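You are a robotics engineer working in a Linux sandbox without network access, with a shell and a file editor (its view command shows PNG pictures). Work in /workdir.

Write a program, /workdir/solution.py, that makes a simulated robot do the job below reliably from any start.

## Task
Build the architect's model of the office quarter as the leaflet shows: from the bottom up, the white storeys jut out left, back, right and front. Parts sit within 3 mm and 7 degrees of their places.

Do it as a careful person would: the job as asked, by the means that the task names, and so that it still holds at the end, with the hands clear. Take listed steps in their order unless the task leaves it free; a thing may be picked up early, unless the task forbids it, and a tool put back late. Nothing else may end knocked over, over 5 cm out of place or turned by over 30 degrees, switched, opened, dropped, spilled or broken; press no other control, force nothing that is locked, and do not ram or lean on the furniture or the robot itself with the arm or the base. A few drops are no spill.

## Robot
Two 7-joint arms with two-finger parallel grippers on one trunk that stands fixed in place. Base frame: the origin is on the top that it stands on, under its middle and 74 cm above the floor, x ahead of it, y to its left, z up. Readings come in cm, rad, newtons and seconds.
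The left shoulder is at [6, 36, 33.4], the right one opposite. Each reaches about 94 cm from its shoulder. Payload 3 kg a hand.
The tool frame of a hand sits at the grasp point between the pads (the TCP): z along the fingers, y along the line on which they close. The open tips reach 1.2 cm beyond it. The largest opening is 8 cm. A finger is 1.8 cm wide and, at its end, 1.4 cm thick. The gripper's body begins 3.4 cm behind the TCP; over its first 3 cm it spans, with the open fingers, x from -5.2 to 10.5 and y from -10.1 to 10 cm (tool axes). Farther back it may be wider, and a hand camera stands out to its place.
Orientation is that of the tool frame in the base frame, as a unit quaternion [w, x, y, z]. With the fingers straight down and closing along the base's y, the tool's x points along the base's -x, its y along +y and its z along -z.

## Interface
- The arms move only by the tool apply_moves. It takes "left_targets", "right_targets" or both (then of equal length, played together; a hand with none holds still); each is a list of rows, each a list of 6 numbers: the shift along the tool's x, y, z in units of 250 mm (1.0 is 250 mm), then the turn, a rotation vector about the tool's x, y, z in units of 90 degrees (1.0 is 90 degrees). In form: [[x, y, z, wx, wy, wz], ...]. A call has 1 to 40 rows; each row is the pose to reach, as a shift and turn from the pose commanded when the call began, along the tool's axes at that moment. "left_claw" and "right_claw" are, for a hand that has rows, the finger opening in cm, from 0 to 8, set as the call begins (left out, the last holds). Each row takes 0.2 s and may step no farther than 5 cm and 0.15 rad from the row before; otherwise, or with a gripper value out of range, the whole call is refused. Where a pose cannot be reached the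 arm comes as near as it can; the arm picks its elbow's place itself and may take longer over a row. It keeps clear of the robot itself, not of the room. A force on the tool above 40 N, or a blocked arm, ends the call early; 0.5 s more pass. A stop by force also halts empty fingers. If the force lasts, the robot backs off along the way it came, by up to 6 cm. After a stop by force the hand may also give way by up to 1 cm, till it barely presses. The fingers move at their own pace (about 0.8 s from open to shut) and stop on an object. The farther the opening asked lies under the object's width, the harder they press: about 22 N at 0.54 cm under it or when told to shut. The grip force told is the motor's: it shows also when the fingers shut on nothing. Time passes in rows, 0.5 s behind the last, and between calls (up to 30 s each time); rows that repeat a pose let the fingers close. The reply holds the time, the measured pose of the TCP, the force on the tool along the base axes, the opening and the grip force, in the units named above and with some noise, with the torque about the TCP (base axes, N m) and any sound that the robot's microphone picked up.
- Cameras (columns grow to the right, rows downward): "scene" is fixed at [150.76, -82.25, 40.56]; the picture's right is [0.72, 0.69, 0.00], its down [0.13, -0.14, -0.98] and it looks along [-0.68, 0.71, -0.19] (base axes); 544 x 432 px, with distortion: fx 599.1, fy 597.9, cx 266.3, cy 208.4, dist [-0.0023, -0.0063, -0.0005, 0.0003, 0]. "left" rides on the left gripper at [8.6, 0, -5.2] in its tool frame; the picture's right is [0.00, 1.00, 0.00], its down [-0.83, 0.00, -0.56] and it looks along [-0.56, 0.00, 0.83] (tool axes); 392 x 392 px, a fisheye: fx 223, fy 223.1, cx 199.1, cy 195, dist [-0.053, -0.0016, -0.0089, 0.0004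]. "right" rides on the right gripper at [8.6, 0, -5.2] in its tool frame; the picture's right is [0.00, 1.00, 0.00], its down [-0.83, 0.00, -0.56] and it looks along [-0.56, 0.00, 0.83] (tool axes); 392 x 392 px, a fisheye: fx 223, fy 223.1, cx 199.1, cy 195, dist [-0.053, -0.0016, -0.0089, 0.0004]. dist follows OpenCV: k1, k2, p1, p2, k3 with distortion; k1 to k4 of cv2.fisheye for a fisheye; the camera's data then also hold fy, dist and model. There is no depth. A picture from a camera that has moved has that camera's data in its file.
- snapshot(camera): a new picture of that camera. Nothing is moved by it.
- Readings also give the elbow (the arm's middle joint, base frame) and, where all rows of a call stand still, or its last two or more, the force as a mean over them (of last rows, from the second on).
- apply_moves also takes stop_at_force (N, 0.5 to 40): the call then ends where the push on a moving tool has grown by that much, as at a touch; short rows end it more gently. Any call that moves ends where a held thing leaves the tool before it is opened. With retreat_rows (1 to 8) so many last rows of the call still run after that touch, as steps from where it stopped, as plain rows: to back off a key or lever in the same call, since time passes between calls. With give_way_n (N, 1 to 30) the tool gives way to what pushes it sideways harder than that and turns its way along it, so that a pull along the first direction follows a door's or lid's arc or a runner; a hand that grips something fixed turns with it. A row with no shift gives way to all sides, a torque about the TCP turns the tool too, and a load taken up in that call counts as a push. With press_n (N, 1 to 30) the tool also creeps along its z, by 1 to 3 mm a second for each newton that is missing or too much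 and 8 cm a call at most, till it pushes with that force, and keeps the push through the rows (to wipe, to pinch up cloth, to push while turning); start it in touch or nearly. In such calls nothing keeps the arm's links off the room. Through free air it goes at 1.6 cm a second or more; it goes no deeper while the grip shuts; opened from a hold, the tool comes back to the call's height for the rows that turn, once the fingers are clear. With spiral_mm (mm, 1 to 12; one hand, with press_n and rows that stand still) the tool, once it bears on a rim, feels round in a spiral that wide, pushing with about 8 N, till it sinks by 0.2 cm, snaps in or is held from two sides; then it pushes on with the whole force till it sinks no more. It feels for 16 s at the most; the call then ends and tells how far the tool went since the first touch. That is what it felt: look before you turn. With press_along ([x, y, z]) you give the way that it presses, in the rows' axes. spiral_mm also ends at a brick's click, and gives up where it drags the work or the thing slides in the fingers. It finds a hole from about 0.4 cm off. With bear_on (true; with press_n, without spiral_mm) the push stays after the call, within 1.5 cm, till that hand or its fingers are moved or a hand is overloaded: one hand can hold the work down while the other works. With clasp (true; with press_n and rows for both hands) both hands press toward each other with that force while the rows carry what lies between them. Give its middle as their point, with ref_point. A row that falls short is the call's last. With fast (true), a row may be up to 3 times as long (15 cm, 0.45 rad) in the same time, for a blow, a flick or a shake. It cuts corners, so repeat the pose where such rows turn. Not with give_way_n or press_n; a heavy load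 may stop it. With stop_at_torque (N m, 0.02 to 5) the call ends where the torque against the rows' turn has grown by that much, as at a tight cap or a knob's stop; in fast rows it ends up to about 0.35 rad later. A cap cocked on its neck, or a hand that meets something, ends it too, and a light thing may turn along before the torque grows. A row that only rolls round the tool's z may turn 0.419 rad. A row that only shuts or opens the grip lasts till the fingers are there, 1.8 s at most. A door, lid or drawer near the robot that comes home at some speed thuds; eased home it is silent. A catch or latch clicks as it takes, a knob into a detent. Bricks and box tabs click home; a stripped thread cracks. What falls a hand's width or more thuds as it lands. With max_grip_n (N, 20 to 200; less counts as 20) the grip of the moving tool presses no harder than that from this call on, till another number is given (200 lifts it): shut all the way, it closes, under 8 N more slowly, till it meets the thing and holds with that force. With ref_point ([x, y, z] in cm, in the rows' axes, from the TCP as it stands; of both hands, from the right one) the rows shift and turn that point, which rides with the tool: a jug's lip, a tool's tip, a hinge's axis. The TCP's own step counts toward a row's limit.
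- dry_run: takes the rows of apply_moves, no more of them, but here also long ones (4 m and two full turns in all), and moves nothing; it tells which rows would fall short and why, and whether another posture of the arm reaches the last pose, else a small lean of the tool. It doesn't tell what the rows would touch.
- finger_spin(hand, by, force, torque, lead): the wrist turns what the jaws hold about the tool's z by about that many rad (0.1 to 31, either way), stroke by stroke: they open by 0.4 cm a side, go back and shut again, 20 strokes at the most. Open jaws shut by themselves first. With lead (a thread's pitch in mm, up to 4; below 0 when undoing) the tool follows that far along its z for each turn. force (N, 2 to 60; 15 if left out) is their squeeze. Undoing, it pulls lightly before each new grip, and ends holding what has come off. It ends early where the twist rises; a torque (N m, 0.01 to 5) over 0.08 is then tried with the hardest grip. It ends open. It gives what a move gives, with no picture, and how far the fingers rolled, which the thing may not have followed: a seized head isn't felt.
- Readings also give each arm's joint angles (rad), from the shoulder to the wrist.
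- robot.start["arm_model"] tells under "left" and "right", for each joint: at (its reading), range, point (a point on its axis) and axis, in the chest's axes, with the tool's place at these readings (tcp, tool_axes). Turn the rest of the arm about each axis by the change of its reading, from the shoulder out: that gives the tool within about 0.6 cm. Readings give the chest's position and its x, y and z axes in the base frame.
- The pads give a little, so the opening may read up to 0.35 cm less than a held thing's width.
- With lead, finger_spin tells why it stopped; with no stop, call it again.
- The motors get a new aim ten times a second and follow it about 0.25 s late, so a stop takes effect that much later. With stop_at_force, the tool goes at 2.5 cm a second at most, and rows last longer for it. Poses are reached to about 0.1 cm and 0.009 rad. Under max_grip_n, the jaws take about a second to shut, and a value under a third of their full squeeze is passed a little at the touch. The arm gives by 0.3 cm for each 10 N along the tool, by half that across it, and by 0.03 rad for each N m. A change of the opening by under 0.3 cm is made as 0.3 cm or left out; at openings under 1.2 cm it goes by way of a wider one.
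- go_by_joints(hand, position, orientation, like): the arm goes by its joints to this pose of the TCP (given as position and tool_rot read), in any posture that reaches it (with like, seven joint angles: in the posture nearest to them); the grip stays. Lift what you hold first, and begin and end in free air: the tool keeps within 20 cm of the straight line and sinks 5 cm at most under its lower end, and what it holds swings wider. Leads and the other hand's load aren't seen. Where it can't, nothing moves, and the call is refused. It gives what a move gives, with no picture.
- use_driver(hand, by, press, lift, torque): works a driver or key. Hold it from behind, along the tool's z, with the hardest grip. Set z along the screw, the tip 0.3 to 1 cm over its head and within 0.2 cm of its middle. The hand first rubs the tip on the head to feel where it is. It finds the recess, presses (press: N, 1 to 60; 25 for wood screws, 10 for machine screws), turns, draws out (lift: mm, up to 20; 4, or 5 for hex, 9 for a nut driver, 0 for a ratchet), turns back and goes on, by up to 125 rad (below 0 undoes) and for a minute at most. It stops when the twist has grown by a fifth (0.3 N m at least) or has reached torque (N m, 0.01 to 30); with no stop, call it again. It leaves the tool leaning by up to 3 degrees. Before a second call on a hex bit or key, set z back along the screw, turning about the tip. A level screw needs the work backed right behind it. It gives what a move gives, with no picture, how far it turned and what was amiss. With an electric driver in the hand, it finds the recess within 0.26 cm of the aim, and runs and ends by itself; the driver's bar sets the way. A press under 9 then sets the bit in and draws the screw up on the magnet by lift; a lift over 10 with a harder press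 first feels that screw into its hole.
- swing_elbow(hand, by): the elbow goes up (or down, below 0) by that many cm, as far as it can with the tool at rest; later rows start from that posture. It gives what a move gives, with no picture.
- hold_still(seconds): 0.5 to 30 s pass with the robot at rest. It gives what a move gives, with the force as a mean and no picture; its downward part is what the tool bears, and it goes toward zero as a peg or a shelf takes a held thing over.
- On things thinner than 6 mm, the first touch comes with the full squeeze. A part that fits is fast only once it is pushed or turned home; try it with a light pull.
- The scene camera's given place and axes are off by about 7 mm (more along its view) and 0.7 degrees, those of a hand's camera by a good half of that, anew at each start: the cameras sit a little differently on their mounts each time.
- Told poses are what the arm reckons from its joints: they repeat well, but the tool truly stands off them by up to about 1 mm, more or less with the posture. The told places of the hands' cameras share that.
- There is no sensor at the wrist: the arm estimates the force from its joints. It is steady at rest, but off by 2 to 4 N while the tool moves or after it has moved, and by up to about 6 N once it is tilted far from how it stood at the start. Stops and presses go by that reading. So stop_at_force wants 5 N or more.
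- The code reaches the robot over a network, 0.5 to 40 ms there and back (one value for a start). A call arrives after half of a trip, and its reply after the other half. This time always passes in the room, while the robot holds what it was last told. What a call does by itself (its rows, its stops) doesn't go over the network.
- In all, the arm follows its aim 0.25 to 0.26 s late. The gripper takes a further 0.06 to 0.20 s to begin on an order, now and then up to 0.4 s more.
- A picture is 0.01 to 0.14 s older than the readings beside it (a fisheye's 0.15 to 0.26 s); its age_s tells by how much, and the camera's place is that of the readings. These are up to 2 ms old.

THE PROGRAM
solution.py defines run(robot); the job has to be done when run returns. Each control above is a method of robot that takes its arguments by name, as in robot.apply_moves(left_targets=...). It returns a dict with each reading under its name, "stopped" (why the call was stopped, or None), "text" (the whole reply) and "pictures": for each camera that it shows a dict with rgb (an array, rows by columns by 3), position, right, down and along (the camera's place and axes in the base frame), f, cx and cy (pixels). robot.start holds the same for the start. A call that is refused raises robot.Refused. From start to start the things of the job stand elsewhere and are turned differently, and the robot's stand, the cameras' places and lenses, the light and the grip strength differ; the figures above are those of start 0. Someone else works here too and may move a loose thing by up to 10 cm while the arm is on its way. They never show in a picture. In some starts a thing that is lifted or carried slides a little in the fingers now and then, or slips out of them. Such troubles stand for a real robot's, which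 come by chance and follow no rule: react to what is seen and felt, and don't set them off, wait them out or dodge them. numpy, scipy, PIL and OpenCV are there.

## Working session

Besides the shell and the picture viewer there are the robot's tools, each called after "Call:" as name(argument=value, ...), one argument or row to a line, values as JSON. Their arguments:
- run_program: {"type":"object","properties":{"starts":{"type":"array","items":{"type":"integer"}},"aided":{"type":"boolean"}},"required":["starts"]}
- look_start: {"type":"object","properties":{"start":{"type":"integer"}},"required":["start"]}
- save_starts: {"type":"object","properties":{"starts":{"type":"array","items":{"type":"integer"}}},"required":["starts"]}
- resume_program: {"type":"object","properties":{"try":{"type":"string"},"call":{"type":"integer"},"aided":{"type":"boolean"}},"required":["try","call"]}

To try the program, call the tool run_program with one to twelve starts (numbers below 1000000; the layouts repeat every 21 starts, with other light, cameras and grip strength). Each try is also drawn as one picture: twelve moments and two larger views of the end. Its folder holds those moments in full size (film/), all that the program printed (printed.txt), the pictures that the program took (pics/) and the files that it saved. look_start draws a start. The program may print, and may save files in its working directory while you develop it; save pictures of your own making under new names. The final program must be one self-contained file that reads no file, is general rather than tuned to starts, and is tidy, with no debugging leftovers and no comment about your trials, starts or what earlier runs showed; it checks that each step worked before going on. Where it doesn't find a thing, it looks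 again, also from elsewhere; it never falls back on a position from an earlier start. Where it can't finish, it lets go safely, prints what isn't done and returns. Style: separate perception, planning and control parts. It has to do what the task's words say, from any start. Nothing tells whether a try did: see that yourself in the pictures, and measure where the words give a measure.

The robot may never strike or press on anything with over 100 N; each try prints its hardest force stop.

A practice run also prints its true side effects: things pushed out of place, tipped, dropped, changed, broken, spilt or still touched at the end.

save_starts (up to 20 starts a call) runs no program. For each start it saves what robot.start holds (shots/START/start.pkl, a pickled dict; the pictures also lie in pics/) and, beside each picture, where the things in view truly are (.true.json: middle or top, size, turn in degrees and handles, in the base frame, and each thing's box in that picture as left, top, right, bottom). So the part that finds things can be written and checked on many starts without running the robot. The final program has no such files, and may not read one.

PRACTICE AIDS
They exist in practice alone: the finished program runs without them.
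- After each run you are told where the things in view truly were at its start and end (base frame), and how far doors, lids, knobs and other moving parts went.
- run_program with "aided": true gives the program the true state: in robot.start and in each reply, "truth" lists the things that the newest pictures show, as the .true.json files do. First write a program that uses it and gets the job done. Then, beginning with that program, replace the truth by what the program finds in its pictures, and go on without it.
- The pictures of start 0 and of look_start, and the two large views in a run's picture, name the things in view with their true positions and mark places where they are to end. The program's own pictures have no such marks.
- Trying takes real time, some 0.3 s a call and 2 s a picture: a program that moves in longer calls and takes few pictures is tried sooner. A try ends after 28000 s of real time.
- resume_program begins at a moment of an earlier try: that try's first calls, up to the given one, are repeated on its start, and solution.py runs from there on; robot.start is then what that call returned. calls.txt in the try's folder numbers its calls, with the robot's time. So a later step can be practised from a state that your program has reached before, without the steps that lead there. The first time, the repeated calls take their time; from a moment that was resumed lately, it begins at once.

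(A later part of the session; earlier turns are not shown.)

Call:
run_program(
  starts=[1008,1009,1010,1011,1012,1013,1014,1015,1016,1017],
  aided=false,
)

```text
start 1008: the program ran to its end; ended at 982 s after 478 calls; force stops 0; side effects: none; picture: runs/020_start1008/film.png
truly, at the start (base frame, cm): site plinth middle [49.0, 12.8, 2.2], turned 90.0 degrees; lobby block middle [65.9, -5.8, 2.4], turned 25.0 degrees; jutting storey middle [65.5, -18.4, 2.5], turned 90.0 degrees; jutting storey middle [57.3, -16.1, 2.5], turned -7.0 degrees; jutting storey middle [57.0, -7.1, 2.5], turned 90.0 degrees; jutting storey middle [49.2, -18.4, 2.5], turned 93.0 degrees; roof garden middle [48.7, -7.2, 2.1], turned 82.0 degrees; tower top middle [36.8, -15.0, 1.9], turned -68.0 degrees; spire middle [69.9, 3.8, 2.8], turned -36.0 degrees; wing floor middle [67.2, 45.2, 2.3], turned -16.0 degrees; wing floor middle [57.0, 47.2, 2.3], turned 115.0 degrees; solar roof middle [49.0, 43.3, 1.7], turned 95.0 degrees; round hall middle [65.8, 33.5, 2.4], turned 160.0 degrees; dome middle [57.1, 30.5, 2.4], turned 161.0 degrees; footbridge middle [42.2, 39.7, 2.6], turned 76.0 degrees; model tree middle [55.5, -24.6, 2.5], turned -163.0 degrees
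truly, at the end (base frame, cm): site plinth middle [49.0, 12.8, 2.2], turned 90.0 degrees; lobby block middle [45.5, 6.8, 4.2], turned 90.0 degrees; jutting storey middle [45.6, 8.2, 11.3], turned 90.0 degrees; jutting storey middle [45.6, 5.5, 6.5], turned -90.0 degrees; jutting storey middle [44.3, 6.8, 8.9], turned -179.0 degrees; jutting storey middle [46.9, 6.9, 13.6], turned 0.0 degrees; roof garden middle [45.6, 6.8, 15.6], turned 0.0 degrees; tower top middle [45.7, 6.8, 17.3], turned 0.0 degrees; spire middle [45.7, 6.7, 20.4], turned -42.0 degrees; wing floor middle [43.1, 19.6, 6.1], turned -90.0 degrees; wing floor middle [43.1, 19.6, 4.1], turned 90.0 degrees; solar roof middle [43.1, 19.6, 7.5], turned -90.0 degrees; round hall middle [54.6, 20.6, 4.2], turned -122.0 degrees; dome middle [54.6, 20.6, 6.4], turned 118.0 degrees; footbridge middle [54.0, 12.9, 3.3], turned -90.0 degrees; model tree middle [48.6, 19.8, 4.1], turned -18.0 degrees
The model is built.

start 1009: the program ran to its end; ended at 1327 s after 586 calls; force stops 0; side effects: none; picture: runs/020_start1009/film.png
truly, at the start (base frame, cm): site plinth middle [49.0, 12.8, 2.2], turned 90.0 degrees; lobby block middle [64.4, -4.2, 2.4], turned 91.0 degrees; jutting storey middle [67.1, -18.4, 2.5], turned -136.0 degrees; jutting storey middle [57.5, -18.5, 2.5], turned -90.0 degrees; jutting storey middle [57.0, -7.1, 2.5], turned 90.0 degrees; jutting storey middle [48.7, -16.5, 2.5], turned -158.0 degrees; roof garden middle [47.0, -8.3, 2.1], turned -107.0 degrees; tower top middle [33.6, -15.7, 1.2], turned 158.0 degrees; spire middle [60.9, 4.8, 3.7], turned 81.0 degrees; wing floor middle [65.7, 45.8, 2.3], turned -99.0 degrees; wing floor middle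 [57.3, 43.3, 2.3], turned 86.0 degrees; solar roof middle [48.1, 47.5, 1.7], turned 63.0 degrees; round hall middle [65.0, 32.3, 2.4], turned 90.0 degrees; dome middle [70.9, 10.3, 2.1], turned -72.0 degrees; footbridge middle [40.9, 31.6, 2.6], turned 33.0 degrees; model tree middle [61.6, 8.5, 2.1], turned 133.0 degrees
truly, at the end (base frame, cm): site plinth middle [49.0, 12.8, 2.2], turned 90.0 degrees; lobby block middle [45.5, 6.8, 4.2], turned 90.0 degrees; jutting storey middle [45.5, 5.6, 6.5], turned -90.0 degrees; jutting storey middle [46.8, 6.8, 13.6], turned 0.0 degrees; jutting storey middle [44.2, 6.9, 8.9], turned 179.0 degrees; jutting storey middle [45.5, 8.1, 11.3], turned 90.0 degrees; roof garden middle [45.4, 6.8, 15.6], turned -90.0 degrees; tower top middle [45.4, 6.8, 17.3], turned 180.0 degrees; spire middle [45.4, 6.8, 20.4], turned -52.0 degrees; wing floor middle [43.1, 19.6, 6.1], turned 90.0 degrees; wing floor middle [43.0, 19.6, 4.1], turned 90.0 degrees; solar roof middle [43.0, 19.6, 7.5], turned -90.0 degrees; round hall middle [54.6, 20.6, 4.2], turned 119.0 degrees; dome middle [54.5, 20.6, 6.4], turned -56.0 degrees; footbridge middle [54.0, 12.8, 3.3], turned -90.0 degrees; model tree middle [56.4, 6.9, 4.1], turned 0.0 degrees
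lower wing floor: the wing floor slipped out of the fingers.
upper wing floor: the wing floor slipped out of the fingers.
tower top: the tower top slipped out of the fingers.
The model is built.

start 1010: the program ran to its end; ended at 1228 s after 582 calls; force stops 0; side effects: none; picture: runs/020_start1010/film.png
truly, at the start (base frame, cm): site plinth middle [48.7, 13.2, 2.2], turned 91.0 degrees; lobby block middle [65.4, -6.5, 2.4], turned 96.0 degrees; jutting storey middle [65.8, -17.7, 2.5], turned 91.0 degrees; jutting storey middle [57.8, -17.9, 2.5], turned -89.0 degrees; jutting storey middle [57.1, -6.5, 2.5], turned 91.0 degrees; jutting storey middle [49.5, -18.0, 2.5], turned 94.0 degrees; roof garden middle [48.8, -6.8, 2.1], turned 83.0 degrees; tower top middle [40.2, -9.1, 2.1], turned 62.0 degrees; spire middle [60.8, 15.9, 3.7], turned -178.0 degrees; wing floor middle [69.0, 50.8, 2.1], turned 84.0 degrees; wing floor middle [56.4, 43.9, 2.3], turned 87.0 degrees; solar roof middle [48.1, 43.7, 1.7], turned 96.0 degrees; round hall middle [68.1, 34.1, 2.4], turned -91.0 degrees; dome middle [54.3, 30.3, 2.4], turned -38.0 degrees; footbridge middle [38.8, 40.2, 2.6], turned 128.0 degrees; model tree middle [62.2, 2.8, 2.3], turned -77.0 degrees
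truly, at the end (base frame, cm): site plinth middle [48.7, 13.2, 2.2], turned 91.0 degrees; lobby block middle [45.3, 7.1, 4.2], turned -179.0 degrees; jutting storey middle [45.3, 8.5, 11.3], turned 91.0 degrees; jutting storey middle [45.4, 5.9, 6.5], turned -89.0 degrees; jutting storey middle [44.0, 7.2, 8.9], turned -179.0 degrees; jutting storey middle [46.6, 7.2, 13.6], turned 1.0 degrees; roof garden middle [45.3, 7.2, 15.6], turned 91.0 degrees; tower top middle [45.4, 7.2, 17.3], turned 91.0 degrees; spire middle [45.4, 7.2, 20.4], turned 155.0 degrees; wing floor middle [42.6, 19.8, 6.1], turned -89.0 degrees; wing floor middle [42.6, 19.8, 4.1], turned -89.0 degrees; solar roof middle [42.7, 19.8, 7.5], turned -89.0 degrees; round hall middle [54.1, 21.0, 4.2], turned -109.0 degrees; dome middle [54.1, 21.0, 6.4], turned -105.0 degrees; footbridge middle [53.7, 13.3, 3.3], turned 91.0 degrees; model tree middle [56.2, 3.2, 4.1], turned -179.0 degrees
tree 2: the tree 2 cannot be seated as it is held.
tree 2: the tree is not where it was.
tree 2: it leans in its hole.
The model is built.

start 1011: the program ran to its end; ended at 1271 s after 598 calls; force stops 0; side effects: none; picture: runs/020_start1011/film.png
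truly, at the start (base frame, cm): site plinth middle [49.4, 12.7, 2.2], turned 90.0 degrees; lobby block middle [65.8, -7.2, 2.4], turned 95.0 degrees; jutting storey middle [66.0, -18.4, 2.5], turned 90.0 degrees; jutting storey middle [58.0, -18.5, 2.5], turned -90.0 degrees; jutting storey middle [57.5, -7.1, 2.5], turned 90.0 degrees; jutting storey middle [49.8, -18.5, 2.5], turned 93.0 degrees; roof garden middle [49.9, -5.3, 2.1], turned -17.0 degrees; tower top middle [39.7, -4.5, 2.1], turned -157.0 degrees; spire middle [68.4, 22.1, 3.7], turned 168.0 degrees; wing floor middle [60.1, 47.9, 2.3], turned -58.0 degrees; wing floor middle [52.9, 36.9, 2.3], turned 4.0 degrees; solar roof middle [49.6, 49.9, 1.6], turned -77.0 degrees; round hall middle [65.3, 32.3, 2.4], turned 90.0 degrees; dome middle [57.4, 29.8, 2.4], turned 102.0 degrees; footbridge middle [39.3, 41.6, 2.6], turned 98.0 degrees; model tree middle [64.6, -1.1, 2.0], turned 54.0 degrees
truly, at the end (base frame, cm): site plinth middle [49.5, 12.6, 2.2], turned 90.0 degrees; lobby block middle [46.0, 6.6, 4.2], turned -180.0 degrees; jutting storey middle [46.1, 8.0, 11.3], turned 90.0 degrees; jutting storey middle [46.1, 5.3, 6.5], turned -90.0 degrees; jutting storey middle [47.5, 6.7, 13.6], turned 1.0 degrees; jutting storey middle [44.8, 6.7, 8.9], turned -180.0 degrees; roof garden middle [46.2, 6.7, 15.6], turned -90.0 degrees; tower top middle [46.2, 6.6, 17.3], turned 0.0 degrees; spire middle [46.2, 6.6, 20.4], turned 149.0 degrees; wing floor middle [43.5, 19.3, 4.1], turned -90.0 degrees; wing floor middle [43.5, 19.3, 6.1], turned -90.0 degrees; solar roof middle [43.6, 19.3, 7.5], turned 90.0 degrees; round hall middle [54.9, 20.4, 4.2], turned 149.0 degrees; dome middle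 [55.0, 20.4, 6.4], turned 50.0 degrees; footbridge middle [54.4, 12.6, 3.3], turned -90.0 degrees; model tree middle [56.9, 6.8, 4.1], turned 30.0 degrees
The model is built.

start 1012: the program ran to its end; ended at 1321 s after 610 calls; force stops 0; side effects: none; picture: runs/020_start1012/film.png
truly, at the start (base frame, cm): site plinth middle [47.5, 16.1, 2.2], turned 89.0 degrees; lobby block middle [66.4, -3.1, 2.4], turned 174.0 degrees; jutting storey middle [63.4, -15.4, 2.5], turned 89.0 degrees; jutting storey middle [55.4, -15.4, 2.5], turned -91.0 degrees; jutting storey middle [55.1, -4.0, 2.5], turned 89.0 degrees; jutting storey middle [47.1, -15.1, 2.5], turned 92.0 degrees; roof garden middle [47.3, -6.6, 2.1], turned 0.0 degrees; tower top middle [40.1, -12.1, 2.1], turned 60.0 degrees; spire middle [67.1, 13.3, 3.7], turned -156.0 degrees; wing floor middle [65.1, 44.0, 2.3], turned 177.0 degrees; wing floor middle [56.3, 46.4, 2.3], turned 85.0 degrees; solar roof middle [47.4, 45.1, 1.7], turned 45.0 degrees; round hall middle [63.8, 35.3, 2.4], turned 89.0 degrees; dome middle [55.3, 35.4, 2.4], turned 89.0 degrees; footbridge middle [38.0, 36.7, 2.2], turned -6.0 degrees; model tree middle [67.1, 8.2, 2.0], turned 169.0 degrees
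truly, at the end (base frame, cm): site plinth middle [47.5, 15.9, 2.2], turned 88.0 degrees; lobby block middle [43.8, 10.0, 4.2], turned 178.0 degrees; jutting storey middle [42.6, 10.1, 8.9], turned 178.0 degrees; jutting storey middle [43.8, 8.7, 6.5], turned -92.0 degrees; jutting storey middle [45.2, 10.0, 13.6], turned -1.0 degrees; jutting storey middle [43.9, 11.3, 11.3], turned 88.0 degrees; roof garden middle [43.9, 10.0, 15.6], turned 88.0 degrees; tower top middle [43.9, 10.0, 17.3], turned 89.0 degrees; spire middle [43.9, 10.0, 20.4], turned 168.0 degrees; wing floor middle [41.7, 22.8, 4.1], turned 88.0 degrees; wing floor middle [41.7, 22.8, 6.1], turned -92.0 degrees; solar roof middle [41.8, 22.8, 7.5], turned -91.0 degrees; round hall middle [53.2, 23.5, 4.2], turned 120.0 degrees; dome middle [53.2, 23.5, 6.4], turned 60.0 degrees; footbridge middle [52.5, 15.7, 3.3], turned 89.0 degrees; model tree middle [54.7, 9.9, 4.1], turned -32.0 degrees
tree 1: it leans in its hole.
tree 3: it leans in its hole.
The model is built.

start 1013: the program ran to its end; ended at 1101 s after 523 calls; force stops 1, the hardest at 40 N; side effects: none; picture: runs/020_start1013/film.png
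truly, at the start (base frame, cm): site plinth middle [48.4, 12.1, 2.2], turned 89.0 degrees; lobby block middle [69.8, 4.7, 2.1], turned 94.0 degrees; jutting storey middle [64.9, -17.0, 2.5], turned -81.0 degrees; jutting storey middle [56.3, -19.1, 2.5], turned 118.0 degrees; jutting storey middle [56.2, -7.9, 2.5], turned 89.0 degrees; jutting storey middle [48.3, -19.1, 2.5], turned 92.0 degrees; roof garden middle [47.9, -7.9, 2.1], turned 81.0 degrees; tower top middle [41.0, -20.0, 2.1], turned -90.0 degrees; spire middle [69.6, 22.1, 2.8], turned -43.0 degrees; wing floor middle [65.2, 42.4, 2.3], turned 92.0 degrees; wing floor middle [57.5, 50.1, 2.1], turned 78.0 degrees; solar roof middle [48.7, 42.6, 1.7], turned 94.0 degrees; round hall middle [67.2, 28.2, 2.4], turned -103.0 degrees; dome middle [50.3, 33.7, 2.4], turned 9.0 degrees; footbridge middle [40.3, 35.0, 2.6], turned 50.0 degrees; model tree middle [67.4, -1.9, 2.0], turned 102.0 degrees
truly, at the end (base frame, cm): site plinth middle [48.4, 12.1, 2.2], turned 89.0 degrees; lobby block middle [44.9, 6.2, 4.2], turned -1.0 degrees; jutting storey middle [44.9, 4.9, 6.5], turned -91.0 degrees; jutting storey middle [44.9, 7.5, 11.3], turned 89.0 degrees; jutting storey middle [43.6, 6.2, 8.9], turned 179.0 degrees; jutting storey middle [46.2, 6.2, 13.6], turned -1.0 degrees; roof garden middle [44.9, 6.2, 15.6], turned 89.0 degrees; tower top middle [44.9, 6.2, 17.3], turned -1.0 degrees; spire middle [44.9, 6.1, 20.4], turned -57.0 degrees; wing floor middle [42.5, 19.0, 4.1], turned 89.0 degrees; wing floor middle [42.5, 18.9, 6.1], turned -91.0 degrees; solar roof middle [42.5, 19.0, 7.5], turned -90.0 degrees; round hall middle [54.0, 19.8, 4.2], turned -41.0 degrees; dome middle [54.0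, 19.8, 6.4], turned 4.0 degrees; footbridge middle [53.4, 12.1, 3.3], turned -91.0 degrees; model tree middle [51.7, 2.1, 4.1], turned -106.0 degrees
storey jutting left: the hand met something on its way to the storey.
tower top: the tower top slipped out of the fingers.
The model is built.

start 1014: the program ran to its end; ended at 976 s after 463 calls; force stops 0; side effects: none; picture: runs/020_start1014/film.png
truly, at the start (base frame, cm): site plinth middle [49.0, 12.8, 2.2], turned 90.0 degrees; lobby block middle [67.9, -10.4, 2.4], turned -3.0 degrees; jutting storey middle [65.5, -18.4, 2.5], turned 90.0 degrees; jutting storey middle [57.5, -18.5, 2.5], turned -90.0 degrees; jutting storey middle [57.0, -7.1, 2.5], turned 90.0 degrees; jutting storey middle [49.2, -18.4, 2.5], turned 93.0 degrees; roof garden middle [48.7, -7.2, 2.1], turned 82.0 degrees; tower top middle [42.5, -8.0, 2.1], turned -78.0 degrees; spire middle [63.2, 13.6, 3.7], turned 176.0 degrees; wing floor middle [66.9, 50.1, 2.2], turned 138.0 degrees; wing floor middle [56.6, 44.6, 2.3], turned 100.0 degrees; solar roof middle [49.0, 43.3, 1.7], turned 95.0 degrees; round hall middle [70.9, 36.7, 2.0], turned -145.0 degrees; dome middle [56.5, 32.3, 2.4], turned 90.0 degrees; footbridge middle [42.0, 42.0, 2.6], turned -63.0 degrees; model tree middle [70.4, 17.8, 2.5], turned 82.0 degrees
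truly, at the end (base frame, cm): site plinth middle [49.0, 12.8, 2.2], turned 90.0 degrees; lobby block middle [45.5, 6.8, 4.2], turned 0.0 degrees; jutting storey middle [46.9, 6.8, 13.6], turned 0.0 degrees; jutting storey middle [45.6, 5.6, 6.5], turned -90.0 degrees; jutting storey middle [44.3, 6.8, 8.9], turned 180.0 degrees; jutting storey middle [45.6, 8.2, 11.3], turned 90.0 degrees; roof garden middle [45.6, 6.8, 15.6], turned 0.0 degrees; tower top middle [45.6, 6.8, 17.3], turned 0.0 degrees; spire middle [45.6, 6.7, 20.4], turned 165.0 degrees; wing floor middle [43.1, 19.5, 6.1], turned 90.0 degrees; wing floor middle [43.1, 19.5, 4.1], turned 90.0 degrees; solar roof middle [43.1, 19.6, 7.5], turned -90.0 degrees; round hall middle [54.6, 20.6, 4.2], turned -131.0 degrees; dome middle [54.6, 20.6, 6.4], turned 66.0 degrees; footbridge middle [54.0, 12.7, 3.3], turned -90.0 degrees; model tree middle [48.6, 19.8, 4.1], turned -96.0 degrees
upper wing floor: the fingers did not close on the wing floor.
The model is built.

start 1015: the program ran to its end; ended at 1167 s after 538 calls; force stops 0; side effects: none; picture: runs/020_start1015/film.png
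truly, at the start (base frame, cm): site plinth middle [49.0, 12.8, 2.2], turned 90.0 degrees; lobby block middle [65.3, -7.2, 2.4], turned 95.0 degrees; jutting storey middle [65.5, -18.4, 2.5], turned 90.0 degrees; jutting storey middle [57.5, -18.5, 2.5], turned -90.0 degrees; jutting storey middle [57.0, -7.1, 2.5], turned 90.0 degrees; jutting storey middle [48.9, -22.2, 2.5], turned -124.0 degrees; roof garden middle [47.6, -12.7, 2.1], turned 133.0 degrees; tower top middle [33.7, -14.7, 1.2], turned 12.0 degrees; spire middle [71.9, 7.3, 0.6], turned -103.0 degrees; wing floor middle [65.5, 43.3, 2.3], turned 93.0 degrees; wing floor middle [57.3, 43.3, 2.3], turned 86.0 degrees; solar roof middle [48.0, 49.7, 1.7], turned -117.0 degrees; round hall middle [70.5, 25.5, 2.1], turned 120.0 degrees; dome middle [70.6, 12.7, 2.1], turned 174.0 degrees; footbridge middle [39.6, 35.7, 2.6], turned -18.0 degrees; model tree middle [68.0, 17.3, 2.3], turned 132.0 degrees
truly, at the end (base frame, cm): site plinth middle [49.0, 12.8, 2.2], turned 90.0 degrees; lobby block middle [45.5, 6.8, 4.2], turned 180.0 degrees; jutting storey middle [45.5, 8.2, 11.3], turned 89.0 degrees; jutting storey middle [46.8, 6.9, 13.6], turned 0.0 degrees; jutting storey middle [44.3, 6.9, 8.9], turned 180.0 degrees; jutting storey middle [45.6, 5.6, 6.5], turned -90.0 degrees; roof garden middle [45.6, 6.9, 15.6], turned 180.0 degrees; tower top middle [45.6, 6.9, 17.3], turned 0.0 degrees; spire middle [45.7, 6.9, 20.4], turned 29.0 degrees; wing floor middle [43.1, 19.6, 6.1], turned 90.0 degrees; wing floor middle [43.1, 19.6, 4.1], turned -90.0 degrees; solar roof middle [43.1, 19.6, 7.5], turned 90.0 degrees; round hall middle [54.6, 20.6, 4.2], turned 91.0 degrees; dome middle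 [54.6, 20.6, 6.4], turned -171.0 degrees; footbridge middle [54.0, 12.8, 3.3], turned -90.0 degrees; model tree middle [56.4, 7.0, 4.1], turned 0.0 degrees
upper wing floor: the tree is not where it was.
The model is built.

start 1016: the program ran to its end; ended at 1083 s after 512 calls; force stops 0; side effects: none; picture: runs/020_start1016/film.png
truly, at the start (base frame, cm): site plinth middle [44.1, 18.5, 2.2], turned 91.0 degrees; lobby block middle [64.5, 4.0, 2.4], turned 168.0 degrees; jutting storey middle [61.1, -12.4, 2.5], turned 91.0 degrees; jutting storey middle [53.1, -12.6, 2.5], turned -89.0 degrees; jutting storey middle [52.5, -1.2, 2.5], turned 91.0 degrees; jutting storey middle [43.7, -15.1, 2.5], turned -10.0 degrees; roof garden middle [44.2, -1.5, 2.1], turned 83.0 degrees; tower top middle [35.0, -16.6, 2.1], turned 73.0 degrees; spire middle [60.6, 48.6, 3.7], turned 169.0 degrees; wing floor middle [58.3, 55.5, 2.3], turned -93.0 degrees; wing floor middle [51.9, 49.1, 2.3], turned 87.0 degrees; solar roof middle [43.6, 49.0, 1.7], turned 96.0 degrees; round hall middle [60.3, 43.1, 2.4], turned 33.0 degrees; dome middle [47.9, 38.0, 2.4], turned -2.0 degrees; footbridge middle [29.2, 37.0, 1.0], turned 89.0 degrees; model tree middle [57.0, 12.5, 2.1], turned 173.0 degrees
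truly, at the end (base frame, cm): site plinth middle [44.1, 18.5, 2.2], turned 91.0 degrees; lobby block middle [40.8, 12.5, 4.2], turned -89.0 degrees; jutting storey middle [40.8, 13.8, 11.3], turned 91.0 degrees; jutting storey middle [40.8, 11.2, 6.5], turned -89.0 degrees; jutting storey middle [39.6, 12.5, 8.9], turned -179.0 degrees; jutting storey middle [42.1, 12.5, 13.6], turned 1.0 degrees; roof garden middle [40.8, 12.5, 15.6], turned 1.0 degrees; tower top middle [40.9, 12.4, 17.3], turned -89.0 degrees; spire middle [40.9, 12.4, 20.4], turned 129.0 degrees; wing floor middle [38.1, 25.2, 6.1], turned -89.0 degrees; wing floor middle [38.1, 25.2, 4.1], turned 91.0 degrees; solar roof middle [38.1, 25.2, 7.5], turned -89.0 degrees; round hall middle [49.6, 26.4, 4.2], turned -25.0 degrees; dome middle [49.6, 26.4, 6.4], turned -2.0 degrees; footbridge middle [49.2, 18.6, 3.3], turned 91.0 degrees; model tree middle [51.7, 12.9, 4.1], turned -60.0 degrees
tree 3: the tree is not where it was.
The model is built.

start 1017: the program ran to its end; ended at 986 s after 468 calls; force stops 0; side effects: none; picture: runs/020_start1017/film.png
truly, at the start (base frame, cm): site plinth middle [49.2, 8.1, 2.2], turned 88.0 degrees; lobby block middle [67.6, -13.4, 2.4], turned 179.0 degrees; jutting storey middle [64.4, -23.8, 2.5], turned 88.0 degrees; jutting storey middle [56.5, -22.3, 2.5], turned 71.0 degrees; jutting storey middle [56.4, -12.1, 2.5], turned 88.0 degrees; jutting storey middle [48.2, -23.1, 2.5], turned 91.0 degrees; roof garden middle [48.1, -11.9, 2.1], turned 80.0 degrees; tower top middle [38.7, -11.3, 2.1], turned 150.0 degrees; spire middle [63.0, 5.7, 3.7], turned 40.0 degrees; wing floor middle [67.0, 41.8, 2.3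], turned -63.0 degrees; wing floor middle [58.7, 38.2, 2.3], turned 84.0 degrees; solar roof middle [51.7, 38.5, 1.7], turned -89.0 degrees; round hall middle [66.0, 26.9, 2.4], turned 88.0 degrees; dome middle [58.5, 26.5, 2.4], turned -155.0 degrees; footbridge middle [40.7, 30.8, 2.6], turned -65.0 degrees; model tree middle [73.7, -0.9, 1.1], turned 90.0 degrees
truly, at the end (base frame, cm): site plinth middle [49.2, 8.1, 2.2], turned 88.0 degrees; lobby block middle [45.5, 2.3, 4.2], turned -92.0 degrees; jutting storey middle [45.5, 1.0, 6.5], turned -93.0 degrees; jutting storey middle [44.2, 2.3, 8.9], turned 177.0 degrees; jutting storey middle [45.6, 3.5, 11.3], turned 87.0 degrees; jutting storey middle [46.8, 2.2, 13.6], turned -2.0 degrees; roof garden middle [45.5, 2.2, 15.6], turned 88.0 degrees; tower top middle [45.5, 2.2, 17.3], turned -92.0 degrees; spire middle [45.5, 2.2, 20.4], turned 3.0 degrees; wing floor middle [43.5, 15.1, 4.1], turned -92.0 degrees; wing floor middle [43.6, 15.1, 6.1], turned -92.0 degrees; solar roof middle [43.6, 15.1, 7.5], turned -92.0 degrees; round hall middle [55.1, 15.6, 4.2], turned 71.0 degrees; dome middle [55.1, 15.6, 6.4], turned 178.0 degrees; footbridge middle [54.2, 7.8, 3.3], turned -92.0 degrees; model tree middle [52.2, -2.0, 4.1], turned -18.0 degrees
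The model is built.
```

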